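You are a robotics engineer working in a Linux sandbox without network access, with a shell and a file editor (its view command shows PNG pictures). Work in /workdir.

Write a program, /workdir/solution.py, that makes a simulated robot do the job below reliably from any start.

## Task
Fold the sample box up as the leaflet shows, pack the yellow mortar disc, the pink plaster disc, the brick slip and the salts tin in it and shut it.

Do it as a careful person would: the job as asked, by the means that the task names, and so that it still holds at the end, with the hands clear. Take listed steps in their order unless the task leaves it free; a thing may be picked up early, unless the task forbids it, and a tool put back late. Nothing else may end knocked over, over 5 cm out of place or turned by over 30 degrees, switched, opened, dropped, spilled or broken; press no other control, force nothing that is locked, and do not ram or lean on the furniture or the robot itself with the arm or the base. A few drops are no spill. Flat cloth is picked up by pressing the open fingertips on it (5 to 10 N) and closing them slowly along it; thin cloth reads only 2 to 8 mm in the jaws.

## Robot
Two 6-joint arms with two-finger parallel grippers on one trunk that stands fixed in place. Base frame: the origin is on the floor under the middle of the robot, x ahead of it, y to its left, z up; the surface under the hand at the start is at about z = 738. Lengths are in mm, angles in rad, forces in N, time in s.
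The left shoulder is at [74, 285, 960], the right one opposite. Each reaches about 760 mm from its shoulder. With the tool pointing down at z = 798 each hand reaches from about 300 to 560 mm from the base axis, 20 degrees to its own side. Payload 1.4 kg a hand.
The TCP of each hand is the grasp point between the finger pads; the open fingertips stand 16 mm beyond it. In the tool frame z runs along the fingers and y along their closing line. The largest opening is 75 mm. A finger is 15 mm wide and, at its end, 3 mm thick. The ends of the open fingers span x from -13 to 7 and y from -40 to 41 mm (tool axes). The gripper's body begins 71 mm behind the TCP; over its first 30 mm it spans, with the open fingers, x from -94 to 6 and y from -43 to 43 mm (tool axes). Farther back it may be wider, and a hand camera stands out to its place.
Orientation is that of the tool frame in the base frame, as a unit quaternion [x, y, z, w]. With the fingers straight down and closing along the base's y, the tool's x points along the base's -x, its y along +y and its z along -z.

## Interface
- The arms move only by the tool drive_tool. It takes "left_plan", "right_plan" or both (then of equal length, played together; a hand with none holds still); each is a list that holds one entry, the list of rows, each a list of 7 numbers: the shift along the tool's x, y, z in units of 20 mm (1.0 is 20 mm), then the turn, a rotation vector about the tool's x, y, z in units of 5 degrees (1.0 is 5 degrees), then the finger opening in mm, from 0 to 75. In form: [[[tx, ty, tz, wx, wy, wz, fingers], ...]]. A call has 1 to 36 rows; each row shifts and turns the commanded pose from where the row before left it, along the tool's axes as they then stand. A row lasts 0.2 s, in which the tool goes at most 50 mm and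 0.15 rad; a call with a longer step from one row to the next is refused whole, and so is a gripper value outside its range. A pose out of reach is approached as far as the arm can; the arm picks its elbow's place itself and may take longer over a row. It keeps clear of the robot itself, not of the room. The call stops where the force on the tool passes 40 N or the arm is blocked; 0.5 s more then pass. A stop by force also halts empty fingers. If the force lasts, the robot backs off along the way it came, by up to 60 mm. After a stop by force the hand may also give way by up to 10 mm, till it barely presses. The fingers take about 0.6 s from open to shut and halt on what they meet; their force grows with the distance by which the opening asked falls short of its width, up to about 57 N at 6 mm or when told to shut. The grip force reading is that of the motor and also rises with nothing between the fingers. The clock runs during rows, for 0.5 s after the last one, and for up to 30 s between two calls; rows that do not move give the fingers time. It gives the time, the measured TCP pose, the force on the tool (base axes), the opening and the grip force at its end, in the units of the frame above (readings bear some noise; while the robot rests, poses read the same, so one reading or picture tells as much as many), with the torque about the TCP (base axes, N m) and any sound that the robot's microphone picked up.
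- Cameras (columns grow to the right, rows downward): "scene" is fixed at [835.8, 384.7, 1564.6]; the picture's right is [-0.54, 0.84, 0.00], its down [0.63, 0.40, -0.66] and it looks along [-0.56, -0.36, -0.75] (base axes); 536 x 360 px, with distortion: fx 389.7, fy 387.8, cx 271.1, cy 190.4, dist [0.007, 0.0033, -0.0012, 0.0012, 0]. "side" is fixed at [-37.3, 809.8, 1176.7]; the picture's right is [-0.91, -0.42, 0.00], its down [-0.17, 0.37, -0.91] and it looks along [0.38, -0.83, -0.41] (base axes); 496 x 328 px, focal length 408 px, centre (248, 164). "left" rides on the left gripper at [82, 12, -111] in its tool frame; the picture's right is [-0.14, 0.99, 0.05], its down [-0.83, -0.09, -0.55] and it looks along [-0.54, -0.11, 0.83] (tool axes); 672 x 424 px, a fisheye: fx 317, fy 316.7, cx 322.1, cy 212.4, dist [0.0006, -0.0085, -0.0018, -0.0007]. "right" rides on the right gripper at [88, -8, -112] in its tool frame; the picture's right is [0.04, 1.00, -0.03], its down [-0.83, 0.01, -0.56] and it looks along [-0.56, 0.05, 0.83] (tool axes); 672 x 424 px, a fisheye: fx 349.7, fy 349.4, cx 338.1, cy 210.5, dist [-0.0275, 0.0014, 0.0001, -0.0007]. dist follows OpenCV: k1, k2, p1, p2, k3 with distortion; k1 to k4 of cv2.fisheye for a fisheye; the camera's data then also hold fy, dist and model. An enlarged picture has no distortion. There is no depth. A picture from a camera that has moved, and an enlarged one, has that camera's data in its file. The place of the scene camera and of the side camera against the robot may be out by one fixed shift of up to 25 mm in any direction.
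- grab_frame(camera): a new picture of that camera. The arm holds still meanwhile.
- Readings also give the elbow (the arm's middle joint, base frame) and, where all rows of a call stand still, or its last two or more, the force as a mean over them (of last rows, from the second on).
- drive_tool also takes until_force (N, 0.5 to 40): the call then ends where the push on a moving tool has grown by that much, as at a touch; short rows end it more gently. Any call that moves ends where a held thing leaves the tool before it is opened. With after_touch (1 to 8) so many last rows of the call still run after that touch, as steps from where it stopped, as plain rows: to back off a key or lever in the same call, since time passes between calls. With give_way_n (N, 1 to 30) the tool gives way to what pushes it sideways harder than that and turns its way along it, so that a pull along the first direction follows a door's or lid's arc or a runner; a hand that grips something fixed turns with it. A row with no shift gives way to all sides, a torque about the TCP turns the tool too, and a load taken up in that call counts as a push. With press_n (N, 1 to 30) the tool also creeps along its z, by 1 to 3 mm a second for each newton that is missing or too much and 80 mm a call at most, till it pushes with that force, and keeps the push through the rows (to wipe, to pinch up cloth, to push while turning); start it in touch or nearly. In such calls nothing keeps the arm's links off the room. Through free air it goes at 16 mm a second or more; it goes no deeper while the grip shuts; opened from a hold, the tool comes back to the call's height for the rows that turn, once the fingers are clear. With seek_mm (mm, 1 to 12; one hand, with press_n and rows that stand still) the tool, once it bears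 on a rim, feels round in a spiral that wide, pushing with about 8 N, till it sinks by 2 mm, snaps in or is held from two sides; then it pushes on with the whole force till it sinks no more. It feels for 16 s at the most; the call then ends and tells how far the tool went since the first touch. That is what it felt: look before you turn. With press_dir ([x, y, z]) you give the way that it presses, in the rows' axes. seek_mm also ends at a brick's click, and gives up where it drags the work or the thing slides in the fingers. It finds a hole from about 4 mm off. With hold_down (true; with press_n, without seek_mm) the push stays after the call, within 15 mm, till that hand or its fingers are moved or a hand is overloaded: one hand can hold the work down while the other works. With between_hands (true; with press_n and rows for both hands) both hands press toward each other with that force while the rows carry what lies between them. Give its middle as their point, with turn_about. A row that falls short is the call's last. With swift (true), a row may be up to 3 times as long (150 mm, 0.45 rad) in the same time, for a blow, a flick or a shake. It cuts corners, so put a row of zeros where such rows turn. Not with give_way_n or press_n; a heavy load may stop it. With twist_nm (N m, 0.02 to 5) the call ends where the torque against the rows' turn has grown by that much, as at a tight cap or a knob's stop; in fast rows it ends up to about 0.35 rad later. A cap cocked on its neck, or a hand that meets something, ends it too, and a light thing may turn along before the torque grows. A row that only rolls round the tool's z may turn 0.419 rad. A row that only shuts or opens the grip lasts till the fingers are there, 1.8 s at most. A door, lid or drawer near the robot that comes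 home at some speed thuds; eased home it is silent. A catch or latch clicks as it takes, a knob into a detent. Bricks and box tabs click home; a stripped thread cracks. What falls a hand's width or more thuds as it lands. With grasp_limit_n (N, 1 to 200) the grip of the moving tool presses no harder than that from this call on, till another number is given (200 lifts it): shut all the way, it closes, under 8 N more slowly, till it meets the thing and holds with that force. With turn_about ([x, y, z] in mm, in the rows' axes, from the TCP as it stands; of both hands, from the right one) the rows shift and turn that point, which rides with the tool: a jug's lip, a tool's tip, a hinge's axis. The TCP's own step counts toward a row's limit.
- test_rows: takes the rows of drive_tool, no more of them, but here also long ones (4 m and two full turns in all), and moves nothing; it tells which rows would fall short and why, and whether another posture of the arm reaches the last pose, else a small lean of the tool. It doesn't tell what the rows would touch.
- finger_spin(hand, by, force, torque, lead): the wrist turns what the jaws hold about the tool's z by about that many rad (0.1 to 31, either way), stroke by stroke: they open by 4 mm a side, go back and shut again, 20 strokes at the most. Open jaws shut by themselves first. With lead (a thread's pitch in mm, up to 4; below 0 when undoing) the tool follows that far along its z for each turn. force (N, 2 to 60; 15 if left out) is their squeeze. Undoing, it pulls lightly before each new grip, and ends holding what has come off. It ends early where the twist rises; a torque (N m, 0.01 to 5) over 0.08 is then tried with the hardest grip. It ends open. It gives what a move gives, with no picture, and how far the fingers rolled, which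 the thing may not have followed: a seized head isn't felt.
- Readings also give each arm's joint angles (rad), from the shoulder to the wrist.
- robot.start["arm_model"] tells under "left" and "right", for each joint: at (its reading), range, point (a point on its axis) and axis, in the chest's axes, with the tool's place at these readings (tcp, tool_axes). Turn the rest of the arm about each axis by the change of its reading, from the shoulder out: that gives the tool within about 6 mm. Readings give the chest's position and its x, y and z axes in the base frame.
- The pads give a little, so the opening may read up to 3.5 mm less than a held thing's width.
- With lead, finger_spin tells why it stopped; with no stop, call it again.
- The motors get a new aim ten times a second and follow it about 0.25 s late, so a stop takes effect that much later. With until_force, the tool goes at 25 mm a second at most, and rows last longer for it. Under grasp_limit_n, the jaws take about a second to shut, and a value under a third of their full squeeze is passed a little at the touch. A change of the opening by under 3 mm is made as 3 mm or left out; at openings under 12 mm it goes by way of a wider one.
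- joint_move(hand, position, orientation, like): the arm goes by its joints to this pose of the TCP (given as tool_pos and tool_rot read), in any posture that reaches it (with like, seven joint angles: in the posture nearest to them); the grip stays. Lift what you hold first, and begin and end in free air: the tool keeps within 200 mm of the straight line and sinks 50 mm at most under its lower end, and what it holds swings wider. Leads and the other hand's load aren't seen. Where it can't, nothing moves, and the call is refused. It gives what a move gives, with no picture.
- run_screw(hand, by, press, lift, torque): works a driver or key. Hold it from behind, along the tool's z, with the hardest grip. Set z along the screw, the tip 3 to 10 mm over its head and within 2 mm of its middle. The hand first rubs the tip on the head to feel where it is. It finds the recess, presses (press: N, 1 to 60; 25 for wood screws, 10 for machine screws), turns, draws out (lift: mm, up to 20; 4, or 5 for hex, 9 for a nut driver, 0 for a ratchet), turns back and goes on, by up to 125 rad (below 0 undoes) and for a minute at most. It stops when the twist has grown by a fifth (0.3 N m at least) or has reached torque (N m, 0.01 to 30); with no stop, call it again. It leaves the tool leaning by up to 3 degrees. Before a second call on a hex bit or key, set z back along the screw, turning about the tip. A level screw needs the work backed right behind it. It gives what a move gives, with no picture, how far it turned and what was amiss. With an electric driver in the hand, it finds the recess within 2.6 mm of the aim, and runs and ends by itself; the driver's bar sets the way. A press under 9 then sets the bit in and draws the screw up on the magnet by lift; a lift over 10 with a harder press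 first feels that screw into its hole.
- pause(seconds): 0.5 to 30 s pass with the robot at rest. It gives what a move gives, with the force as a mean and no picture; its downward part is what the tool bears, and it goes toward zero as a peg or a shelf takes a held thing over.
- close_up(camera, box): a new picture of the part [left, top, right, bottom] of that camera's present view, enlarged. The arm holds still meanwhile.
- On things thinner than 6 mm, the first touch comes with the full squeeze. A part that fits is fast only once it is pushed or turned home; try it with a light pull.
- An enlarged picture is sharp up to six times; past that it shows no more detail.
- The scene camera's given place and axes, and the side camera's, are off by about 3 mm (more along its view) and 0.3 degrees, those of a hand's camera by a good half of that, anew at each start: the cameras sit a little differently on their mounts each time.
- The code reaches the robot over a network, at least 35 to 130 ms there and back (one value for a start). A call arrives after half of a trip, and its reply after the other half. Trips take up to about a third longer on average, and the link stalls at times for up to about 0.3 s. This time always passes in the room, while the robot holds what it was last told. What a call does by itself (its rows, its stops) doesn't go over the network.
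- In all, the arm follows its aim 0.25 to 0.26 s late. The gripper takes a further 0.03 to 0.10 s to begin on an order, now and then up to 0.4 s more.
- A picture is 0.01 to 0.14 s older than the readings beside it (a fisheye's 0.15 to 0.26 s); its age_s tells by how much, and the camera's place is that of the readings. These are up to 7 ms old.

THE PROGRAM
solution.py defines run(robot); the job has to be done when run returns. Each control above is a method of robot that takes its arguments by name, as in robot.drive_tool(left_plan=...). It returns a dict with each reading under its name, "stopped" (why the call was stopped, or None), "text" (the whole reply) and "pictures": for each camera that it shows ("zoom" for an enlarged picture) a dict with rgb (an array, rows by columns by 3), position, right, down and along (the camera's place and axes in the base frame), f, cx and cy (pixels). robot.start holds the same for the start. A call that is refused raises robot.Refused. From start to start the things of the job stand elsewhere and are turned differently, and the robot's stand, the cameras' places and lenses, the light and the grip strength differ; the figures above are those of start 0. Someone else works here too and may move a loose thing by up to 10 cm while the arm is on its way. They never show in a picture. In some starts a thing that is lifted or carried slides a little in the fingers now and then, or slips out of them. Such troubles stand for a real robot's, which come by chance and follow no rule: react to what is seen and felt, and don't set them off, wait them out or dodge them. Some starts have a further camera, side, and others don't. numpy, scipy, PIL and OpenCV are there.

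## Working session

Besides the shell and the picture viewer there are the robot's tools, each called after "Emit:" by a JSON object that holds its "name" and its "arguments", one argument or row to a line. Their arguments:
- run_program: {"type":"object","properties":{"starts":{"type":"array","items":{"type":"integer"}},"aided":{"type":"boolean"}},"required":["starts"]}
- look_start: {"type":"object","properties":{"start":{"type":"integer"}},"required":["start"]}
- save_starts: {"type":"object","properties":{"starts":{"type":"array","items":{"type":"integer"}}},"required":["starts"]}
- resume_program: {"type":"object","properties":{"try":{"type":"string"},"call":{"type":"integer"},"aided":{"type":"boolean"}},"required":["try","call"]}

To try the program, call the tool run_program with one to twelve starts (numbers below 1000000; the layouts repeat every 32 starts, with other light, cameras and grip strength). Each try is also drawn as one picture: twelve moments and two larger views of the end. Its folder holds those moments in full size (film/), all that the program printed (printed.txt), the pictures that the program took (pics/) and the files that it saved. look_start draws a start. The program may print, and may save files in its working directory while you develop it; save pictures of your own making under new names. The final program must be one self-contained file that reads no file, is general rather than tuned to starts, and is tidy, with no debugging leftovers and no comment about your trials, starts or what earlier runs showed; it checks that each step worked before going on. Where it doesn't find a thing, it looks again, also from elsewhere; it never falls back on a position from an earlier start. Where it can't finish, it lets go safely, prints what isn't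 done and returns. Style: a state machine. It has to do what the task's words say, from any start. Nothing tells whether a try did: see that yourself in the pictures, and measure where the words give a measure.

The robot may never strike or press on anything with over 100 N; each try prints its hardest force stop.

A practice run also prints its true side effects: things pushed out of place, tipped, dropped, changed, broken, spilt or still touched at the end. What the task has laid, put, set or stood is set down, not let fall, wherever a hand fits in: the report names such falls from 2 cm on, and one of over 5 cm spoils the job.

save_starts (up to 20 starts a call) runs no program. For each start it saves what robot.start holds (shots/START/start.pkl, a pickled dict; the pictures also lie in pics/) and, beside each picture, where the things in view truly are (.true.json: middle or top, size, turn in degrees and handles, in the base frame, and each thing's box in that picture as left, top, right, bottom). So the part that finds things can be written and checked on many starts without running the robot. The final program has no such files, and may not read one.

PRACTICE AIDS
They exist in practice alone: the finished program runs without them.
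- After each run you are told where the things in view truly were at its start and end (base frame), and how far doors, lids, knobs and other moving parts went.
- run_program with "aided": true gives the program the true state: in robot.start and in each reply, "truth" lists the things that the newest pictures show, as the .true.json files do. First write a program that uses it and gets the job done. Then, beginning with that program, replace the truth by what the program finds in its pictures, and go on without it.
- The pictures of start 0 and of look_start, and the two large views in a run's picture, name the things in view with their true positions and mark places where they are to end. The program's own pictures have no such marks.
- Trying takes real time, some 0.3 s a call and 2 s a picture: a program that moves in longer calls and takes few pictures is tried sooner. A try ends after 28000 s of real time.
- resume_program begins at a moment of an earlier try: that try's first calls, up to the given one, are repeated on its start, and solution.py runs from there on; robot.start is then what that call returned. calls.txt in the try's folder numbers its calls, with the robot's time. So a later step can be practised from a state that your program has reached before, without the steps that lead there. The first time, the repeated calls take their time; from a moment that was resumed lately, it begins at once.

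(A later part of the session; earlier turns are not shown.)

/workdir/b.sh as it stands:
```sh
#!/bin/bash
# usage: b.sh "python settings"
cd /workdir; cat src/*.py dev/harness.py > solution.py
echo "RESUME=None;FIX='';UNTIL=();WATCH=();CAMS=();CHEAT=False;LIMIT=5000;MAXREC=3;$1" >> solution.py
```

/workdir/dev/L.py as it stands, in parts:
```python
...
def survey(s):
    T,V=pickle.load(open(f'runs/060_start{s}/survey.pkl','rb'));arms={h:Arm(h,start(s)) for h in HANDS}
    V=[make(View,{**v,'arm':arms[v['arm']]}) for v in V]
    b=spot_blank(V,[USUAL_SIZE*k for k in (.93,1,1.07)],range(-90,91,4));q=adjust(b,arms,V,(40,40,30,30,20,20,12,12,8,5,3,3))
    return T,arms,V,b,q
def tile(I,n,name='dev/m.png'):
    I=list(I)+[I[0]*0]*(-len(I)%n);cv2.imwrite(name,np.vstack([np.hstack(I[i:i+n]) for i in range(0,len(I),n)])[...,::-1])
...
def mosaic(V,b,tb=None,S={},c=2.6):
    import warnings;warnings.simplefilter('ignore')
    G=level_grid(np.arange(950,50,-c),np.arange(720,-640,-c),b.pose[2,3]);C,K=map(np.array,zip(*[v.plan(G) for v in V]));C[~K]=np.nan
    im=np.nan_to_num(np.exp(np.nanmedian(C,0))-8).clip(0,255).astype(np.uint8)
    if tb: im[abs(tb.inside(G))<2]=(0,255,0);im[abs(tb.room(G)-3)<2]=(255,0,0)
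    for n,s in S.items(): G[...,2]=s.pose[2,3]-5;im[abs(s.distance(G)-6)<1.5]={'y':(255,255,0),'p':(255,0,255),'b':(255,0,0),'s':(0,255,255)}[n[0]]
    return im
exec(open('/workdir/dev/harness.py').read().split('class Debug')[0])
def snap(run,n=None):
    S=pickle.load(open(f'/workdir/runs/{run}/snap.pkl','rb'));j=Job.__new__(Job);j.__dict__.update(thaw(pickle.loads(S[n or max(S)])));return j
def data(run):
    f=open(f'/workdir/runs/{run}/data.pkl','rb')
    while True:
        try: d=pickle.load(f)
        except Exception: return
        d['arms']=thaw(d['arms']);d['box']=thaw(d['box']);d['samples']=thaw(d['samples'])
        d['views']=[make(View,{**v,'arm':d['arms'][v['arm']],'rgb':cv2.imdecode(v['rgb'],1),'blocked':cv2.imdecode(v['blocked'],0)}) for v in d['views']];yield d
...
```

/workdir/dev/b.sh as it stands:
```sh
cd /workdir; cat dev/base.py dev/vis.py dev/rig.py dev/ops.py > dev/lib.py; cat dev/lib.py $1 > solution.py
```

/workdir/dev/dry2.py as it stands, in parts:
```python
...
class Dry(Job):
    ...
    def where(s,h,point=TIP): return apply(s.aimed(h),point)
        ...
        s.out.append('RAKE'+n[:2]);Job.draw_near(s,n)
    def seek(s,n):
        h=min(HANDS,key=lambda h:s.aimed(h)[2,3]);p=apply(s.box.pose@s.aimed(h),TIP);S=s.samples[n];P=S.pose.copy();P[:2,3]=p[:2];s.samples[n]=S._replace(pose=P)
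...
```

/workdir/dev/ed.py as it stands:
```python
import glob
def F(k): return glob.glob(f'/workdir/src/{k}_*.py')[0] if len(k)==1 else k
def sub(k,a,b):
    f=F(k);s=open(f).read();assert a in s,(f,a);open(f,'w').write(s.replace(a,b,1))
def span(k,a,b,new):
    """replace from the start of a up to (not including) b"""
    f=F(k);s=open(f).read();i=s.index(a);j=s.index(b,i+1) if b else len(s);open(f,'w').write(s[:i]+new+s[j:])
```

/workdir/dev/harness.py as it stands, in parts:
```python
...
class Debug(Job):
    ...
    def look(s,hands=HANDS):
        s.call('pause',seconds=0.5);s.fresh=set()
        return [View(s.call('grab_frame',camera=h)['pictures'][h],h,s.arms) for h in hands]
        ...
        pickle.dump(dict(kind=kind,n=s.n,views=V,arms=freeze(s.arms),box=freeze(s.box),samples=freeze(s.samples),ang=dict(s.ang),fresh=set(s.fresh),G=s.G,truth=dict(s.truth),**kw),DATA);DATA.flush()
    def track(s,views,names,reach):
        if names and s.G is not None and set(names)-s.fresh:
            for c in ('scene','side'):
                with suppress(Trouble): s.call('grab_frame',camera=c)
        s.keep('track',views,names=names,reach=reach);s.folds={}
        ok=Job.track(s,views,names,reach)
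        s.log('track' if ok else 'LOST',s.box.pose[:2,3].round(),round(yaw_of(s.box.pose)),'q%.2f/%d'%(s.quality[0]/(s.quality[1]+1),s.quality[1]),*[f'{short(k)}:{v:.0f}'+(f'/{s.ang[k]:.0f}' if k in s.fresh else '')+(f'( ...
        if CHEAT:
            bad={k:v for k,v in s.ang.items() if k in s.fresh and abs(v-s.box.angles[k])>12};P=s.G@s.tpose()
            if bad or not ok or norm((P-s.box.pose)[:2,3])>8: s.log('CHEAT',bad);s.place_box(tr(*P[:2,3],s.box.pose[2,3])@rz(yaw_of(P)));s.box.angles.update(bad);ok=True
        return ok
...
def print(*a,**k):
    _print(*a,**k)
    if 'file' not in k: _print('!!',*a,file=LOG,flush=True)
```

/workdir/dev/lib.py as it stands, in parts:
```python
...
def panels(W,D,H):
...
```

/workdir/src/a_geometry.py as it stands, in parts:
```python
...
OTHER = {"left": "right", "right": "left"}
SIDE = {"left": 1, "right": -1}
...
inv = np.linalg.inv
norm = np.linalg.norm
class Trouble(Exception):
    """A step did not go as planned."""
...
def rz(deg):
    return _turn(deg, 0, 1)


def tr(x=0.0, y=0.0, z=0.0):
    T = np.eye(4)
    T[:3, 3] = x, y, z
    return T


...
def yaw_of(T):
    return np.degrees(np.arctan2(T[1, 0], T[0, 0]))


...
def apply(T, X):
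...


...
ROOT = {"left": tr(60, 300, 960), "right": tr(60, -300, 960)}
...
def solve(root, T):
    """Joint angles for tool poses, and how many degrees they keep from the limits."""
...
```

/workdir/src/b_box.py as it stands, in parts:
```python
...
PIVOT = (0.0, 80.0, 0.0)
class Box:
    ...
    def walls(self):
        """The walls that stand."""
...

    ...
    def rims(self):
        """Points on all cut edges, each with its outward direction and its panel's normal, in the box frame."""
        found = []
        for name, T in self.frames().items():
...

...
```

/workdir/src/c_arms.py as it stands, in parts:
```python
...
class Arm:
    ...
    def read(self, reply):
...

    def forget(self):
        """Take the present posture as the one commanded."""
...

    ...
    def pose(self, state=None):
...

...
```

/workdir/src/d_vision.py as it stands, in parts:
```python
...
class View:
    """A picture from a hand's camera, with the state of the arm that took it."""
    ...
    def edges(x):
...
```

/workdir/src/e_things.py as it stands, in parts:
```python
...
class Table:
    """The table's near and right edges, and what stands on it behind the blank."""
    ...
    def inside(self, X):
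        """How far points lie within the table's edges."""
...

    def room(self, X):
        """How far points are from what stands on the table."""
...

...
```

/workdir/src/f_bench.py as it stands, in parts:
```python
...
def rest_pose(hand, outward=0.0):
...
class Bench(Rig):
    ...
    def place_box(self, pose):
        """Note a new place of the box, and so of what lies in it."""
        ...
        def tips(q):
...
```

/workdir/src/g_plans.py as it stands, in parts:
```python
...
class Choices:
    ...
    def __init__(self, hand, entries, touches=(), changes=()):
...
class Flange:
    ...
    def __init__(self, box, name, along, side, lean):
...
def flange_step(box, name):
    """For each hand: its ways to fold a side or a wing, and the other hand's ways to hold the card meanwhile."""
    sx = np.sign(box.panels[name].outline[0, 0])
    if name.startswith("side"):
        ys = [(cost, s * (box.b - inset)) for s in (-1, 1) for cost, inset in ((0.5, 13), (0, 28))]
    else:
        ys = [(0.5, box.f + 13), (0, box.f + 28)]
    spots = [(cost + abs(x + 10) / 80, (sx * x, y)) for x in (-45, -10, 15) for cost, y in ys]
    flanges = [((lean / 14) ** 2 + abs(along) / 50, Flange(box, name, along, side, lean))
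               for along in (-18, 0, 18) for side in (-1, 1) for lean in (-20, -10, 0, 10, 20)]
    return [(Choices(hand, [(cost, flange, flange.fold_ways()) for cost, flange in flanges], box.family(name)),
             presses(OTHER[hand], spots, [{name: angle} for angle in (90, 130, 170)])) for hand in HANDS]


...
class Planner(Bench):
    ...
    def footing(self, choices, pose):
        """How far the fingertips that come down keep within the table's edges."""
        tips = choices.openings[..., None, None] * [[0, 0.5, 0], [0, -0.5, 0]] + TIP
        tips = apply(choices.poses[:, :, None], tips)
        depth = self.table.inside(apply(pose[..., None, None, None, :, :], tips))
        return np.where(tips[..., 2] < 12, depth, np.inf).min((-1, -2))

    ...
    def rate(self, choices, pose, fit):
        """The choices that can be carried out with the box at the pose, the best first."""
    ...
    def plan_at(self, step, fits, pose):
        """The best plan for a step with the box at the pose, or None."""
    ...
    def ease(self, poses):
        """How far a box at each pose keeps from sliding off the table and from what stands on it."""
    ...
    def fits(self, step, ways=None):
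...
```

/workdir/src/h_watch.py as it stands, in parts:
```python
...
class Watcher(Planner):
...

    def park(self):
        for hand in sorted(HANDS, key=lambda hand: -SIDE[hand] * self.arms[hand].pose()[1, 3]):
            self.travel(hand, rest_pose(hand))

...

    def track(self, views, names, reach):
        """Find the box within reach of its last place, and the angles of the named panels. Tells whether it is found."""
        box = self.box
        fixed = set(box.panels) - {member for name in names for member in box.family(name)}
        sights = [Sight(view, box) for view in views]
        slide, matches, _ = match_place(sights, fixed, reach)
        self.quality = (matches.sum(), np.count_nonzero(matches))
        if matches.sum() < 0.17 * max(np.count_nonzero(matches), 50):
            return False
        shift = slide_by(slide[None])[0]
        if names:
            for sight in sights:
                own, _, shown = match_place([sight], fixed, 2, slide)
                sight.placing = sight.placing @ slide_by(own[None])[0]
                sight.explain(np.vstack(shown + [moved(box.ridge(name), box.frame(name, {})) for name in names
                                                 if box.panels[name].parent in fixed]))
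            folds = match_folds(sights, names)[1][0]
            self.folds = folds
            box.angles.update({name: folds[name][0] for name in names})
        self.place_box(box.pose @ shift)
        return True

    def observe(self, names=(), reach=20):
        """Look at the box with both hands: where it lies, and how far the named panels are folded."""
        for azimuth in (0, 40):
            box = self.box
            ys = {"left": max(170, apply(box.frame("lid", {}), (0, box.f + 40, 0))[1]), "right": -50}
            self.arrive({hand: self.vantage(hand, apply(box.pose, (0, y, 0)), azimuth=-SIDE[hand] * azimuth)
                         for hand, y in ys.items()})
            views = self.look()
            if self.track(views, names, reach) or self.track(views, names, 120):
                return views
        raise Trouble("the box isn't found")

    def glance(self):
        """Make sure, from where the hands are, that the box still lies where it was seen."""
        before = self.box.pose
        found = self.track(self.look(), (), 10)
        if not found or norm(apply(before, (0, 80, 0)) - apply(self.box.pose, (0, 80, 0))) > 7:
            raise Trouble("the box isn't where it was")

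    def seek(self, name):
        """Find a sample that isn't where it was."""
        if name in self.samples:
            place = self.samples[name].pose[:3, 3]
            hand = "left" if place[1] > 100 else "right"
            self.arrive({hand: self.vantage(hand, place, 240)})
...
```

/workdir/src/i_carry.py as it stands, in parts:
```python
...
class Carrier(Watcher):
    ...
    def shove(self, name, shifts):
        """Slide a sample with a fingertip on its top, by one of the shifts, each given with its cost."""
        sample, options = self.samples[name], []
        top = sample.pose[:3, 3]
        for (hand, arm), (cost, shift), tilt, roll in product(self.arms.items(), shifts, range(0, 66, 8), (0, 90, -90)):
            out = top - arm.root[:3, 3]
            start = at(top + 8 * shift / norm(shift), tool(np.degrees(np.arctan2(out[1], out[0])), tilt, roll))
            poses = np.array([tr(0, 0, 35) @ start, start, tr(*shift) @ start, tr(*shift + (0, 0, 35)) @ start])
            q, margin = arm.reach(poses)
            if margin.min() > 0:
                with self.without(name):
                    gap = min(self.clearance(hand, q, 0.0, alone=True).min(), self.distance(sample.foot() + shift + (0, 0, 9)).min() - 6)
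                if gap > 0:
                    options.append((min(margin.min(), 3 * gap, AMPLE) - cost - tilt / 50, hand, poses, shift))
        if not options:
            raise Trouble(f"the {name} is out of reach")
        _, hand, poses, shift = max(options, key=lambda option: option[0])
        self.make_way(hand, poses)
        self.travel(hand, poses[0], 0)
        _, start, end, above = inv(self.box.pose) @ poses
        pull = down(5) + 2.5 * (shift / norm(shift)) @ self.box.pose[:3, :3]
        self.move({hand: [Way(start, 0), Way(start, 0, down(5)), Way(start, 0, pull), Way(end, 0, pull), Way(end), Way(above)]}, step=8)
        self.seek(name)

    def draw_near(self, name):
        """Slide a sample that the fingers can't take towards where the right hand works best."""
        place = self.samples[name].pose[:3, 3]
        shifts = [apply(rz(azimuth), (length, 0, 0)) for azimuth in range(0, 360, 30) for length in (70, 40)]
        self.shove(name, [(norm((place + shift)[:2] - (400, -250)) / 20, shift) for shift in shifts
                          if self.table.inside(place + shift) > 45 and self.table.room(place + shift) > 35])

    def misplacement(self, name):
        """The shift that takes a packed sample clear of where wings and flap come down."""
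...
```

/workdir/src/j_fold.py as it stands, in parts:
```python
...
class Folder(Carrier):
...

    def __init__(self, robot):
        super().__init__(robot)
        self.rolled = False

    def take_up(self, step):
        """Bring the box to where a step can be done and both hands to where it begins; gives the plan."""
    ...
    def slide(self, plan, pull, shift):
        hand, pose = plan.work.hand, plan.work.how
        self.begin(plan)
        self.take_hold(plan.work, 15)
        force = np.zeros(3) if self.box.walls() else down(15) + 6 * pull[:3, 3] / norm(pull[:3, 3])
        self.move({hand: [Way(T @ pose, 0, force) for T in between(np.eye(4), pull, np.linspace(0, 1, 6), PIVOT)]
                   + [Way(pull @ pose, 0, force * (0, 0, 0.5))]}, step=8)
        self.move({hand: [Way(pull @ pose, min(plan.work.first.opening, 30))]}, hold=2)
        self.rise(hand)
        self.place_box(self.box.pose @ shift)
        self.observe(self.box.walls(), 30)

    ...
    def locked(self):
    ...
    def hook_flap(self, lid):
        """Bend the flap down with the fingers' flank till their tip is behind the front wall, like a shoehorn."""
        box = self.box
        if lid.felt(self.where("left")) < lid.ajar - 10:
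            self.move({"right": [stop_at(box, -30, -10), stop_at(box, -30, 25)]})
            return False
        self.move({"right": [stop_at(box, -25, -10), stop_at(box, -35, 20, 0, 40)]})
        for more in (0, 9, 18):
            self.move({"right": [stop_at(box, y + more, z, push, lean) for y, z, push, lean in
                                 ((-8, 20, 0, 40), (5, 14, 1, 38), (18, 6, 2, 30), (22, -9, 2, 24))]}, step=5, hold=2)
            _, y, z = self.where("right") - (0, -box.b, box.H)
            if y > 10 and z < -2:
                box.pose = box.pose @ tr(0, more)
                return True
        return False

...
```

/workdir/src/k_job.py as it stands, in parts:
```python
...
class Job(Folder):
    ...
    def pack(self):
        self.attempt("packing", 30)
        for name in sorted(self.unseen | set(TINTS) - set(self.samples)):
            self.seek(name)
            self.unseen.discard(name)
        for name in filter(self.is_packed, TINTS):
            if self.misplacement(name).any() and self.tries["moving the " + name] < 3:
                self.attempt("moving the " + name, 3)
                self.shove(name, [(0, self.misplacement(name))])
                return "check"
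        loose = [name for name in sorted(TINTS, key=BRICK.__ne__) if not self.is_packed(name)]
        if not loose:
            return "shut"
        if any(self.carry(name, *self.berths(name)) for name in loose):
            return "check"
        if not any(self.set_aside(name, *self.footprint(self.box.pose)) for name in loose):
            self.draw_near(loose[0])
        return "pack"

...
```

```bash
cd /workdir; cat > /tmp/e2.py <<'EOF'
import sys; sys.path.insert(0,'/workdir/dev')
from ed import *
sub('j','box.pose = box.pose @ tr(0, more)','self.place_box(box.pose @ tr(0, more))')
sub('j','self.observe(self.box.walls(), 30)','self.observe([] if self.locked() else self.box.walls(), 30)')
sub('h','''    def park(self):''','''    def __init__(self, robot):
        super().__init__(robot)
        self.doubts = 0

    def park(self):''')
sub('h','def track(self, views, names, reach):','def track(self, views, names, reach, least=0.17):')
sub('h','< 0.17 * max','< least * max')
span('h','''        before = self.box.pose
        found''','    def seek','''        before = self.box.pose
        found = self.track(self.look(), (), 10, least=0.09)
        if not found or norm(apply(before, PIVOT) - apply(self.box.pose, PIVOT)) > 7:
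            self.place_box(before)
            self.doubts += 1
            if self.doubts < (2 if found else 3):
                raise Trouble("the box isn't where it was")
        self.doubts = 0

''')
sub('h','''"""Make sure, from where the hands are, that the box still lies where it was seen."""''','''"""Make sure, from where the hands are, that the box still lies where it was seen.

        This view is a poor one, so it gives way if the full look that follows finds the same place again.
        """''')
sub('h','for azimuth in (0, 40):','for azimuth, distance in ((0, 210), (40, 210), (20, 280)):')
sub('h','''apply(box.pose, (0, y, 0)), azimuth=-SIDE[hand] * azimuth)''','''apply(box.pose, (0, y, 0)), distance, -SIDE[hand] * azimuth)''')
sub('i','''        """Slide a sample with a fingertip on its top, by one of the shifts, each given with its cost."""''','''        """Slide a sample with a fingertip on its top, by one of the shifts, each given with its cost. Tells whether it can."""''')
sub('i','''            raise Trouble(f"the {name} is out of reach")
''','''            return False
''')
sub('i','''        self.seek(name)

    def draw_near''','''        self.seek(name)
        return True

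    def draw_near''')
sub('i','''        self.shove(name, [(norm((place + shift)[:2] - (400, -250)) / 20, shift) for shift in shifts
                          if self.table.inside(place + shift) > 45 and self.table.room(place + shift) > 35])
''','''        if not self.shove(name, [(norm((place + shift)[:2] - (400, -250)) / 20, shift) for shift in shifts
                                 if self.table.inside(place + shift) > 45 and self.table.room(place + shift) > 35]):
            raise Trouble(f"the {name} is out of reach")
''')
sub('k','''                self.shove(name, [(0, self.misplacement(name))])
                return "check"
''','''                if self.shove(name, [(0, self.misplacement(name))]):
                    return "check"
''')
sub('/workdir/dev/harness.py','def track(s,views,names,reach):','def track(s,views,names,reach,**kw):')
sub('/workdir/dev/harness.py','Job.track(s,views,names,reach)','Job.track(s,views,names,reach,**kw)')
EOF
python3 /tmp/e2.py
cat > dev/edges.py <<'EOF'
exec(open('/workdir/dev/L.py').read())
for s in map(int,sys.argv[1:]):
    T,arms,V,b,q=survey(s)
    got={}
    old=Table.find_edges
    def fe(p,br,*a): got['p']=p;got['b']=br;return old(p,br,*a)
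    Table.find_edges=staticmethod(fe);tb=Table(V,b);Table.find_edges=staticmethod(old)
    rim=apply(b.pose,b.rims()[0]);fl=apply(b.pose,np.pad(b.panels['floor'].outline,((0,0),(0,1))))
    pickle.dump((got,rim,fl,mosaic(V,b,tb)),open(f'/tmp/edge{s}.pkl','wb'))
    print(s,round(np.degrees(np.arctan2(*tb.edges[0,1::-1]))),tb.edges[:,2],tb.inside(rim).min().round(),tb.inside(fl).min().round(),flush=True)
EOF
(python3 dev/edges.py $(seq 0 15) > /tmp/a.txt & python3 dev/edges.py $(seq 16 31) > /tmp/b.txt; wait); paste /tmp/a.txt /tmp/b.txt
python3 - <<'EOF'
exec(open('/workdir/dev/L.py').read())
for r in sorted(glob.glob('/workdir/runs/069_*')+glob.glob('/workdir/runs/072_*')):
    j=snap(r.split('/')[-1]);print(r[-11:],round(np.degrees(np.arctan2(*j.table.edges[0,1::-1]))),j.table.edges[:,2],end=' | ')
EOF
```

```text
/069_start0 2 [ 170. -545.] | /069_start1 2 [ 185. -475.] | /069_start2 12 [ 270. -500.] | /069_start3 14 [ 170. -480.] | /069_start4 13 [ 175. -425.] | /069_start6 12 [ 230. -430.] | 072_start10 10 [ 320. -375.] | 072_start11 0 [ 350. -490.] | 072_start12 4 [ 215. -525.] | 072_start17 -6 [ 265. -540.] | 072_start20 -7 [ 160. -465.] | 072_start28 12 [ 315. -420.] | 072_start29 6 [ 225. -445.] | /072_start7 10 [ 165. -420.] | /072_start8 4 [ 225. -445.] | /072_start9 -12 [ 255. -490.] | Traceback (most recent call last):
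  File "/workdir/dev/edges.py", line 3, in <module>
    T,arms,V,b,q=survey(s)
                 ~~~~~~^^^
  File "<string>", line 9, in survey
FileNotFoundError: [Errno 2] No such file or directory: 'runs/060_start16/survey.pkl'
Traceback (most recent call last):
  File "/workdir/dev/edges.py", line 3, in <module>
    T,arms,V,b,q=survey(s)
                 ~~~~~~^^^
  File "<string>", line 9, in survey
FileNotFoundError: [Errno 2] No such file or directory: 'runs/060_start0/survey.pkl'
```

```bash
cd /workdir; ls runs/*/survey.pkl | tr '\n' ' '; grep -c doubts src/h_watch.py; df -h . | tail -1; ls runs/072_start11 runs/072_start11/pics | head -24 | tr '\n' ' '
```

```text
runs/060_start1/survey.pkl runs/060_start10/survey.pkl runs/060_start14/survey.pkl runs/060_start19/survey.pkl runs/060_start3/survey.pkl runs/060_start5/survey.pkl 4
/dev/vda        252G  4.2G   78G   6% /
runs/072_start11: calls.txt data.pkl film film.png log.txt pics printed.txt snap.pkl solution.py  runs/072_start11/pics: 000_left.json 000_left.png 000_right.json 000_right.png 000_scene.json 000_scene.png 000_side.json 000_side.png 007_left.json 007_left.png 008_right.json 008_right.png 
```

```bash
cd /workdir; sed -n 1,62p src/d_vision.py; cat runs/072_start11/pics/007_left.json | tr -d ' \n' | cut -c1-600; ls runs/072_start11/pics/*.png | sed -n 5,16p | xargs -n1 basename | tr '\n' ' '
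```

```text
# --------------------------------------------------------------------------
# Pictures
# --------------------------------------------------------------------------

class View:
    """A picture from a hand's camera, with the state of the arm that took it."""

    def __init__(self, picture, hand, arms):
        self.arm, self.state = arms[hand], arms[hand].state()
        self.lens = {key: picture.get(key) for key in ("model", "dist", "f", "fy", "cx", "cy")}
        self.rgb = np.asarray(picture["rgb"])
        given = tr(*picture["position"])
        given[:3, :3] = np.transpose([picture["right"], picture["down"], picture["along"]])
        self.bracket = inv(chain(ROOT[hand], self.arm.motors)[6]) @ given
        self.blocked = np.zeros(self.rgb.shape[:2], np.uint8)
        for arm in arms.values():
            X, radii = arm_balls(arm.root, arm.joints(), arm.gap)
            X = apply(inv(self.pose()), X)
            for point, pixel, radius in zip(X, self.project(X), 1.3 * radii + (2 if arm is self.arm else 8)):
                if point[2] > 0.3 * norm(point) and norm(point) > 2.5 * radius:
                    cv2.circle(self.blocked, tuple(int(u) for u in pixel), int(self.lens["f"] * radius / norm(point)), 1, -1)

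    def pose(self):
        return self.arm.pose(self.state) @ self.bracket @ self.arm.mount

    def project(self, X):
        """The pixels of points that are given in the camera's frame."""
        lens, k = self.lens, self.lens["dist"]
        if lens["model"] == "fisheye":
            r = np.maximum(norm(X[..., :2], axis=-1, keepdims=True), 1e-9)
            angle = np.minimum(np.arctan2(r, X[..., 2:]), 1.4)
            u = X[..., :2] / r * angle * np.polyval([*k[::-1], 1], angle ** 2)
        else:
            u = np.clip(X[..., :2] / np.maximum(X[..., 2:], 1e-6), -2, 2)
            if k is not None:
                square = (u * u).sum(-1, keepdims=True)
                u = u * (np.polyval([k[4], k[1], k[0], 1], square) + 2 * u @ [[k[3]], [k[2]]]) + square * (k[3], k[2])
        return u * (lens["f"], lens["fy"] or lens["f"]) + (lens["cx"], lens["cy"])

    def shows(self, X):
        """Which points of the camera's frame lie in the picture and not behind an arm."""
        u = self.project(X)
        inner = np.clip(u, 4, np.array(self.blocked.shape[::-1]) - 5)
        return ((u == inner).all(-1) & (X[..., 2] > 0.55 * norm(X, axis=-1))
                & (self.blocked[inner[..., 1].astype(int), inner[..., 0].astype(int)] == 0))

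    def colours(self, pixels, blur=0.7):
        """The logarithms of red, green and blue at a two-dimensional array of pixels."""
        image = np.log(cv2.GaussianBlur(self.rgb.astype(np.float32), (0, 0), blur) + 8)
        return cv2.remap(image, pixels.astype(np.float32), None, cv2.INTER_LINEAR, borderMode=cv2.BORDER_REPLICATE)

    def plan(self, grid, blur=0.7):
        """The colours at a grid of points of the base frame, and which of them are in view."""
        X = apply(inv(self.pose()), grid)
        return self.colours(self.project(X), blur), self.shows(X)

    def across(self, X, outward, normal):
        """For edge points in the camera's frame: pixels, outward normals, and shifts along those for each mm."""
        u = self.project(X)
        slope = (self.project(X[:, None] + 0.1 * np.eye(3)) - u[:, None]) / 0.1
        n = np.einsum("ij,ijk->ik", np.cross(normal, outward), slope)[:, ::-1] * (1, -1)
        n /= norm(n, axis=1)[:, None] + 1e-9
{"position":[220.8,256.0,1105.3],"right":[0.0597,0.9958,-0.0694],"down":[0.7474,0.0015,0.6644],"along":[0.6617,-0.0915,-0.7442],"f":335.3,"cx":338.6,"cy":209.8,"fy":335.0,"dist":[-0.0069,0.0106,-0.0006,-0.0002],"model":"fisheye","age_s":0.181}
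007_left.png 008_right.png 013_left.png 014_right.png 020_left.png 021_right.png 027_left.png 028_right.png 034_left.png 035_right.png 041_left.png 045_left.png 
```

```bash
cd /workdir; cat >> dev/L.py <<'EOF'
def run_views(run,count=24):
    """the survey's views, rebuilt from the pictures of a run"""
    S=pickle.load(open(f'/workdir/runs/{run}/snap.pkl','rb'));n=sorted(S)[1];j=snap(run,n);br={v.arm.hand:v.bracket for v in next(d for d in data(run) if d['kind']=='track')['views']}
    F=[f for f in sorted(glob.glob(f'/workdir/runs/{run}/pics/*.json')) if 0<int(os.path.basename(f).split('_')[0])<=n and 'true' not in f and ('left' in f or 'right' in f)][:count]
    def load(f):
        p=json.load(open(f));h=f[:-5].split('_')[-1];g=tr(*p['position']);g[:3,:3]=Rotation.from_matrix(np.transpose([p['right'],p['down'],p['along']])).as_matrix()
        a=j.arms[h];a.motors=solve(ROOT[h],g@inv(br[h]))[0];a.forget();a.gap=75;p['rgb']=cv2.imread(f[:-4]+'png')[...,::-1];return p,h
    V=[]
    for i,f in enumerate(F):
        if i<10: load(F[i^1])
        p,h=load(f)
        if i>=10: a=j.arms[OTHER[h]];a.motors=solve(ROOT[a.hand],rest_pose(a.hand))[0];a.forget()
        V.append(View(p,h,j.arms))
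    return j,V
EOF
cat > dev/edges.py <<'EOF'
exec(open('/workdir/dev/L.py').read())
for run in sys.argv[1:]:
    j,V=run_views(run);b=j.box
    got={}
    old=Table.find_edges
    def fe(p,br,*a): got['p']=p;got['b']=br;return old(p,br,*a)
    Table.find_edges=staticmethod(fe);tb=Table(V,b);Table.find_edges=staticmethod(old)
    rim=apply(b.pose,b.rims()[0]);fl=apply(b.pose,np.pad(b.panels['floor'].outline,((0,0),(0,1))))
    pickle.dump((got,rim,fl,mosaic(V,b,tb,j.samples,c=4)),open(f'/tmp/edge{run}.pkl','wb'))
    print(run,round(np.degrees(np.arctan2(*tb.edges[0,1::-1]))),tb.edges[:,2],tb.inside(rim).min().round(),tb.inside(fl).min().round(),flush=True)
EOF
cd /workdir; (python3 dev/edges.py 072_start{7,8,9,10,11,12,17,20} > /tmp/a.txt & python3 dev/edges.py 072_start{28,29} 069_start{0,1,2,3,4,6} > /tmp/b.txt; wait); paste /tmp/a.txt /tmp/b.txt
python3 - <<'EOF'
exec(open('/workdir/dev/L.py').read())
tile([pickle.load(open(f,'rb'))[3] for f in sorted(glob.glob('/tmp/edge0*.pkl'))],4)
EOF
```

```text
072_start7 10 [ 165. -420.] 2.0 55.0	072_start28 12 [ 315. -420.] -67.0 48.0
072_start8 4 [ 225. -445.] -35.0 88.0	072_start29 6 [ 225. -445.] 25.0 86.0
072_start9 -12 [ 255. -490.] 12.0 111.0	069_start0 2 [ 165. -545.] 42.0 129.0
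072_start10 10 [ 320. -375.] 48.0 99.0	069_start1 2 [ 185. -475.] -39.0 53.0
072_start11 0 [ 350. -490.] -45.0 45.0	069_start2 12 [ 270. -500.] -22.0 33.0
072_start12 4 [ 215. -525.] 123.0 183.0	069_start3 14 [ 170. -475.] -16.0 39.0
072_start17 -6 [ 265. -540.] -10.0 142.0	069_start4 13 [ 175. -425.] 104.0 154.0
072_start20 -7 [ 160. -465.] 61.0 144.0	069_start6 13 [ 225. -435.] -22.0 62.0
```

View /workdir/dev/m.png

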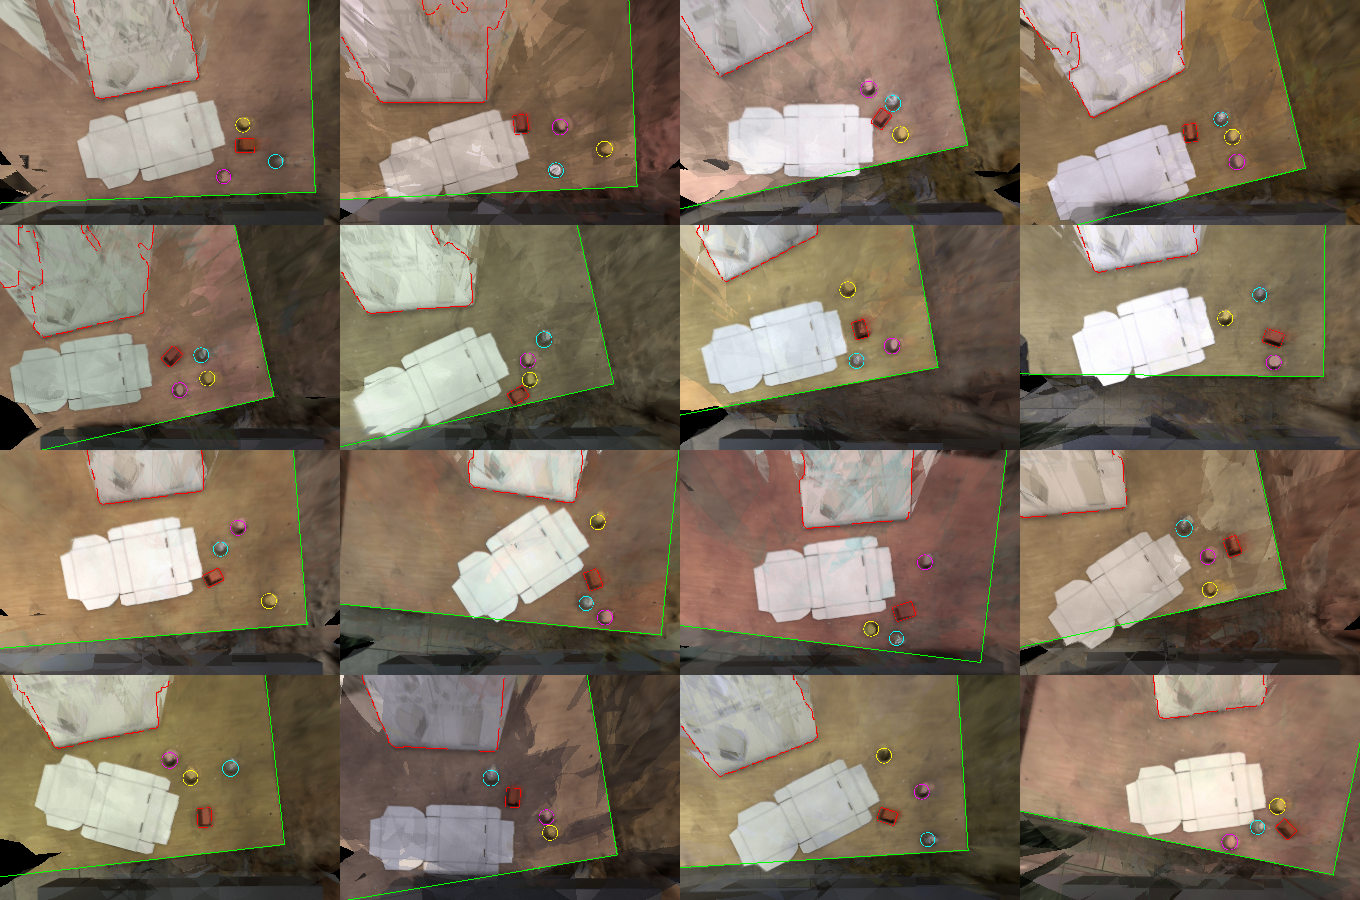

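```bash
cd /workdir; grep -E "===|plan|!!|size" runs/072_start11/log.txt | cut -c1-110 | tail -32 | paste -sd'|' ; cat > /tmp/p11.py <<'EOF'
exec(open('/workdir/dev/L.py').read())
j=snap('072_start11');b=j.box;print(b.size,b.pose[:3,3],yaw_of(b.pose),{k:round(v) for k,v in b.angles.items() if 'wing' in k})
for name in ('wingL','wingR'):
  step=flange_step(b,name);fits=j.fits(step)
  for yaw in (-30,-15,0,15,30,45):
    for x in (395,410,425,440,470):
        row=[]
        for y in range(-275,100,50):
            P=tr(x,y,b.pose[2,3])@rz(yaw);e=j.ease(P[None])[0]
            p=j.plan_at(step,fits,P) if e>0 else None
            row.append(f'{p.worth:5.1f}{p.work.hand[0]}' if p else '   .  ' if e>0 else '   x  ')
        if any('l' in r or 'r' in r for r in row): print(name,yaw,x,*row)
EOF
python3 /tmp/p11.py
```

```text
273 === front t=524 real=500|273 plan 3.5 right [456.  54.] 0 here 0s|318 === front t=606 real=604|318 === back t=606 real=604|318 plan 3.8 left [456.  51.] 0 here 0s|348 === back t=678 real=686|348 === wings t=678 real=686|!! While folding the wings: the hands can't do this step anywhere on the table|348 === recover t=678 real=687|357 === wings t=691 real=696|!! While folding the wings: the hands can't do this step anywhere on the table|357 === recover t=691 real=698|366 === wings t=703 real=707|!! While folding the wings: the hands can't do this step anywhere on the table|366 === recover t=703 real=708|375 === wings t=715 real=718|!! While folding the wings: the hands can't do this step anywhere on the table|375 === recover t=715 real=720|384 === wings t=727 real=728|!! While folding the wings: the hands can't do this step anywhere on the table|384 === recover t=727 real=730|393 === wings t=738 real=738|!! While folding the wings: the hands can't do this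 step anywhere on the table|393 === recover t=738 real=740|402 === wings t=750 real=749|!! While folding the wings: the hands can't do this step anywhere on the table|402 === recover t=750 real=750|411 === wings t=762 real=760|!! Giving up: folding the wingL failed 7 times|411 === give_up t=762 real=760|!! Not done: folding the wings, placing the box, packing the samples, shutting the lid, taking the hands away|!! 417 done real=768 {'ng the wingL': 8, 'recovering': 7}
[206.5 171.5  52.8   7.6   3.6] [456.5  49.9 753. ] -0.19847955724867772 {'wingL': 0, 'wingR': 0}
wingR 0 440    .      .      .      .    -1.4l   1.0l  -1.6l    .  
wingR 15 470    .     1.0l   1.8l   2.1l   2.1l   2.1l  -2.4l  -5.6l
```

```bash
cd /workdir; cat > /tmp/p11.py <<'EOF'
exec(open('/workdir/dev/L.py').read())
j=snap('072_start11');b=j.box
step=flange_step(b,'wingL');fits=j.fits(step)
for yaw in (-30,-20,-10,0,10,20,30):
    for x in (440,470,500,520,545,575):
        row=[];ok=0
        for y in range(-325,50,50):
            P=tr(x,y,b.pose[2,3])@rz(yaw);e=j.ease(P[None])[0]
            r=''
            for (w,h),(wf,hf) in zip(step,fits):
                r+=(w.hand[0].upper() if j.rate(w,P,wf) else '-')+(h.hand[0] if j.rate(h,P,hf) else '-')
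            p=j.plan_at(step,fits,P);ok|='L' in r or 'R' in r
            row.append(f'{r}{min(e,99):4.0f}'+(f'{p.worth:5.1f}' if p else '     '))
        if ok: print(yaw,x,*row,sep='|')
EOF
python3 /tmp/p11.py
```

```text
-30|440|-rR- -14     |-rRl -15     |-r-l -15     |-r-l -16     |-r-l -16     |-r-l -16     |-r-l -17     |L--l -17     
-20|440|-rRl  -8     |-rRl  -9     |-rRl  -9     |-r-l  -9     |-r-l -10     |-r-l -10     |-r-l -11     |Lr-l -11     
-20|470|-rR-  22     |-rRl  21     |-r-l  21     |-r-l  21     |-r-l  20     |-r-l  20     |-r-l  19     |---l  19     
-10|470|-rRl  32     |-rRl  31     |-r-l  31     |-r-l  31     |-r-l  30     |-r-l  30     |-r-l  29     |Lr-l  29     
0|520|-rR-  94     |-rRl  93     |-r-l  93     |-r-l  93     |-r-l  92     |-r-l  92     |-r-l  91     |---l  91     
10|575|-r--  92     |-r-l  99     |-r-l  99     |-r-l  99     |-r-l  99     |Lr-l  99 -4.3|-r-l  99     |---l  98     
```

```bash
cd /workdir; python3 - <<'EOF'
import sys; sys.path.insert(0,'/workdir/dev')
from ed import *
sub('g','ys = [(0.5, box.f + 13), (0, box.f + 28)]','ys = [(0.5, box.f + 13), (0, box.f + 28), (0.3, box.L - 28), (0.8, box.L - 16)]')
EOF
python3 /tmp/p11.py; cat dev/dry2.py
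```

```text
-30|440|-rRl -14     |-rRl -15     |-r-l -15     |-r-l -16     |-r-l -16     |-r-l -16     |-r-l -17     |L--l -17     
-20|440|-rRl  -8     |-rRl  -9     |-rRl  -9     |-r-l  -9     |-r-l -10     |-r-l -10     |-r-l -11     |Lr-l -11     
-20|470|-rRl  22     |-rRl  21     |-r-l  21     |-r-l  21     |-r-l  20     |-r-l  20     |-r-l  19     |---l  19     
-10|470|-rRl  32     |-rRl  31     |-r-l  31     |-r-l  31     |-r-l  30     |-r-l  30     |-r-l  29     |Lr-l  29     
0|520|-rRl  94     |-rRl  93 -9.6|-r-l  93     |-r-l  93     |-r-l  92     |-r-l  92     |-r-l  91     |---l  91     
10|575|-r-l  92     |-r-l  99     |-r-l  99     |-r-l  99     |-r-l  99     |Lr-l  99 -4.3|-r-l  99     |---l  98     
exec(open('/workdir/dev/L.py').read())
import traceback
REST={'side':95,'front ear':88,'back ear':88,'wing':97,'back':1,'lid':-1,'flap':55}
class Fake:
    class Refused(Exception): pass
    def __init__(s,n): s.start=start(n)
class Dry(Job):
    rows=0;calls=0;pics=0
    def call(s,name,**kw): s.calls+=1;return {'stopped':None,'text':''}
    def play(s,tracks,**kw):
        Job.play(s,tracks,**kw);f=sys._getframe(2).f_code.co_name;s.heard+='click click'*(f=='press_tabs');s.rows+=len([*tracks.values()][0].joints)
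        for h in tracks:
            a=s.arms[h];a.motors=a.aim-a.zero;a.gap=a.opening or {'pinch_up':60,'transfer':48,'roll_front':9}.get(f,0)
    def look(s,hands=HANDS): s.pics+=len(hands);return []
    def track(s,v,names,reach):
        for n in names:
            w=[*s.tries][-1]
            if n in w and 'shut' not in w or 'creasing' in w: s.box.angles[n]=REST.get(n.rstrip('LR'),90)
            elif 'ear' in n and 'side' in w: s.box.angles[n]=-38
        return True
    def samples_in(s,v,names,m,r): return {n:s.samples[n] for n in names if s.box.angles['lid']<80}
    def slide(s,p,*a): Job.slide(s,p,*a);P=s.box.pose;s.out.append(f'{"D" if s.box.walls() else "FLAT"}{p.work.hand[0]}{P[0,3]:.0f},{P[1,3]:.0f},{yaw_of(P):.0f}')
    def where(s,h,point=TIP): return apply(s.aimed(h),point)
    def transfer(s,n,g,w,goal): s.out.append(n[:2]+g.hand[0]+f'{np.degrees(np.arccos(-g.pose[2,2])):.0f}');Job.transfer(s,n,g,w,goal)
    def draw_near(s,n):
        s.out.append('RAKE'+n[:2]);Job.draw_near(s,n)
    def seek(s,n):
        h=min(HANDS,key=lambda h:s.aimed(h)[2,3]);p=apply(s.box.pose@s.aimed(h),TIP);S=s.samples[n];P=S.pose.copy();P[:2,3]=p[:2];s.samples[n]=S._replace(pose=P)
    def find_all(s):
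        s.park();T=truth0(s.no);b=T['sample box'];k=b['size'][0]/193
        s.box=Box([b['size'][0],b['size'][1],53*k,9,2.5],tr(*b['centre'])@rz(b['yaw']))
        tb=Table.__new__(Table);tb.z=b['centre'][2]-1.5;tb.edges=np.array([[1,0,195.],[0,1,-560.]]);l=T.get('leaflet',{'centre':[720,150,0],'yaw':0,'size':[193,420]})
        Y=apply(inv(tr(*l['centre'][:2])@rz(l['yaw'])),level_grid(tb.XS,tb.YS,0.));h=np.array(l['size'][:2])/2;tb.free=np.maximum(block_distance(Y[...,:2],-h,h),0);s.table=tb
        for n in TINTS:
            t=T[n];s.samples[n]=Sample(tr(*t['centre'][:2],tb.z+SAMPLE_HEIGHT)@rz(t['yaw']*(n==BRICK)),np.array(t['size'][:2])/2*(n==BRICK),t['size'][0]/2*(n!=BRICK))
        f=glob.glob(f'/workdir/runs/*_start{s.no}/table.pkl')
for n in sys.argv[1:]:
    j=Dry(Fake(int(n)));j.no=int(n);j.out=[];t=time.time()
    try:
        while j.state!='done': j.step=j.state if j.state in j.STEPS else j.step;j.out+=[j.state[:2].upper()]*(j.state!='check');j.state=getattr(j,j.state)()
    except Exception as e: print(repr(e),[f'{f.name}:{f.lineno}' for f in traceback.extract_tb(e.__traceback__)][1:])
    pickle.dump(freeze({k:v for k,v in j.__dict__.items() if k!="robot"}),open(f"/tmp/dry{n}.pkl","wb"))
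    print(n,f'{time.time()-t:.0f}s rows{j.rows} calls{j.calls} pics{j.pics}',*j.out,flush=True)
```

```bash
cd /workdir; python3 - <<'EOF'
import sys; sys.path.insert(0,'/workdir/dev')
from ed import *
sub('g','''"""How far the fingertips that come down keep within the table's edges."""''','''"""How far the fingertips that come down keep within the table's edges; one of two may also be well beyond them."""''')
sub('g','''        return np.where(tips[..., 2] < 12''','''        depth = np.maximum(depth, np.minimum(-18 - depth, np.minimum(depth[..., ::-1], 13)))
        return np.where(tips[..., 2] < 12''')
sub('/workdir/dev/dry2.py','def track(s,v,names,reach):','def track(s,v,names,reach,**kw):')
EOF
python3 /tmp/p11.py | cut -c1-125; ./b.sh "RESUME=('072_start11',348);MAXREC=4;LIMIT=1200"
```

```text
-30|440|-rRl -14     |-rRl -15     |-r-l -15     |-r-l -16     |-r-l -16     |-r-l -16     |-r-l -17     |L--l -17     
-20|440|-rRl  -8     |-rRl  -9     |-rRl  -9     |-r-l  -9     |-r-l -10     |-r-l -10     |-r-l -11     |Lr-l -11     
-20|470|-rRl  22     |-rRl  21     |-r-l  21     |-r-l  21     |-r-l  20     |-r-l  20     |-r-l  19     |---l  19     
-10|440|-r-l   2     |-r-l   1     |-r-l   1     |-r-l   1     |-r-l   0     |-r-l  -0     |-r-l  -1     |Lr-l  -1     
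-10|470|-rRl  32     |-rRl  31     |-r-l  31     |-r-l  31     |-r-l  30     |-r-l  30     |-r-l  29     |Lr-l  29     
0|470|-rRl  44     |-rRl  43     |LrRl  43 -0.5|Lr-l  43 -0.5|Lr-l  42 -0.5|Lr-l  42 -2.6|Lr-l  41     |Lr-l  41     
0|520|-rRl  94     |-rRl  93 -9.6|-r-l  93     |-r-l  93     |-r-l  92     |-r-l  92     |-r-l  91     |---l  91     
10|500|-rRl  61     |LrRl  60 -0.7|LrRl  60 -0.6|Lr-l  59 -0.5|Lr-l  59 -0.5|Lr-l  58 -3.0|Lr-l  58 -3.2|Lr-l  58     
10|520|-r-l  81     |-r-l  80     |-r-l  80     |-r-l  79     |Lr-l  79 -4.0|Lr-l  78 -3.7|Lr-l  78 -4.1|Lr-l  78 -6.2
10|575|-r-l  92     |-r-l  99     |-r-l  99     |-r-l  99     |-r-l  99     |Lr-l  99 -4.3|-r-l  99     |---l  98     
20|520|LrRl  71 -6.0|LrRl  71 -2.2|LrRl  70 -1.8|LrRl  70 -2.8|Lr-l  69 -6.9|Lr-l  69 -7.1|Lr-l  68 -7.4|Lr-l  68     
20|545|LrRl  78 -2.1|LrRl  96 -0.8|LrRl  95 -0.8|Lr-l  95 -0.8|Lr-l  94 -1.0|Lr-l  94 -1.1|Lr-l  93 -1.1|Lr-l  93 -1.1
30|545|-rRl  68 -3.0|LrRl  71 -3.0|LrRl  71 -4.4|Lr-l  70     |Lr-l  70     |Lr-l  70     |Lr-l  69     |Lr-l  69     
30|575|LrRl  69 -1.7|Lr-l  99 -0.8|Lr-l  99 -0.8|Lr-l  99 -0.8|Lr-l  99 -0.8|Lr-l  99 -1.1|Lr-l  99 -1.1|Lr-l  99     
```

Emit:
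{"name": "resume_program", "arguments": {
  "try": "072_start11",
  "call": 348,
  "aided": true
}}

```text
start 11: the program ran to its end; ended at 1164 s after 247 calls; force stops 0; side effects: none; picture: runs/076_start11/film.png
truly, at the start (base frame, mm): sample box middle [520.0, 164.0, 751.0], turned 16.0 degrees; yellow mortar disc middle [580.0, -93.0, 759.0], turned 99.0 degrees; sample box inside top [520.0, 165.0, 753.0], turned 16.0 degrees; pink plaster disc middle [405.0, -289.0, 759.0], turned 76.0 degrees; brick slip middle [503.0, -286.0, 759.0], turned -109.0 degrees; salts tin middle [678.0, -231.0, 759.0], turned 142.0 degrees; sample box left side middle [396.0, 128.0, 751.0], turned to 0.0 degrees (shut 90.0, open 0.0); sample box left front ear middle [427.0, 20.0, 751.0], turned to -0.0 degrees (shut 90.0, open 0.0); sample box left back ear middle [366.0, 236.0, 751.0], turned to 0.0 degrees (shut 90.0, open 0.0); sample box left lid wing middle [345.0, 346.0, 751.0], turned to 0.0 degrees (shut 90.0, open 0.0); sample box front wall middle [551.0, 56.0, 751.0], turned to -0.0 degrees (shut 90.0, open 0.0); sample box back wall middle [490.0, 272.0, 751.0], turned to -0.0 degrees (shut 90.0, open 0.0); sample box wall top middle [559.0, 27.0, 751.0], turned to -0.0 degrees (shut 90.0, open 0.0); sample box inner wall middle [567.0, -2.0, 751.0], turned to -0.0 degrees (shut 90.0, open 0.0); sample box lid middle [461.0, 375.0, 751.0], turned to -0.0 degrees (shut 90.0, open 0.0)
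truly, at the end (base frame, mm): sample box middle [462.0, -85.0, 751.0], turned 8.0 degrees; yellow mortar disc middle [406.0, -125.0, 762.0], turned 122.0 degrees; sample box inside top [461.0, -84.0, 753.0], turned 8.0 degrees; pink plaster disc middle [394.0, -56.0, 762.0], turned 97.0 degrees; brick slip middle [516.0, -106.0, 762.0], turned -85.0 degrees; salts tin middle [516.0, -35.0, 762.0], turned 164.0 degrees; sample box wall top middle [473.0, -167.0, 805.0], turned to 79.6 degrees (shut 90.0, open 0.0); sample box left lid wing middle [365.0, -96.0, 789.0], turned to 93.1 degrees (shut 90.0, open 0.0); sample box left side middle [359.0, -99.0, 778.0], turned to 89.0 degrees (shut 90.0, open 0.0); sample box lid flap middle [472.0, -159.0, 792.0], turned to 90.4 degrees (shut 90.0, open 0.0); sample box front wall middle [473.0, -170.0, 778.0], turned to 89.6 degrees (shut 90.0, open 0.0); sample box inner wall middle [472.0, -163.0, 779.0], turned to 99.5 degrees (shut 90.0, open 0.0); sample box lid middle [461.0, -78.0, 809.0], turned to 88.8 degrees (shut 90.0, open 0.0); sample box left back ear middle [377.0, -13.0, 778.0], turned to 89.4 degrees (shut 90.0, open 0.0); sample box back wall middle [450.0, 1.0, 778.0], turned to 87.8 degrees (shut 90.0, open 0.0); sample box right lid wing middle [556.0, -70.0, 789.0], turned to 98.2 degrees (shut 90.0, open 0.0)
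truly, parts that move: sample box left side turns from 90 (shut) to 0 (open) degrees: 0 at the start, 0 to 160.7 on the way, 89 at the end; sample box left front ear turns from 90 (shut) to 0 (open) degrees: -0 at the start, -78 to 172 on the way, 89.6 at the end; sample box left back ear turns from 90 (shut) to 0 (open) degrees: 0 at the start, -77.6 to 158.7 on the way, 89.4 at the end; sample box left lid wing turns from 90 (shut) to 0 (open) degrees: 0 at the start, 0 to 157.4 on the way, 93.1 at the end; sample box front wall turns from 90 (shut) to 0 (open) degrees: -0 at the start, -0.1 to 90.7 on the way, 89.6 at the end; sample box back wall turns from 90 (shut) to 0 (open) degrees: -0 at the start, -0.2 to 90.6 on the way, 87.8 at the end; sample box wall top turns from 90 (shut) to 0 (open) degrees: -0 at the start, -0.5 to 97.3 on the way, 79.6 at the end; sample box inner wall turns from 90 (shut) to 0 (open) degrees: -0 at the start, -0 to 110.8 on the way, 99.5 at the end
While folding the wings: the finger lost the panel
595 done real=482 {'recovering': 2, 'ng the wingR': 2, 'packing': 6}
```

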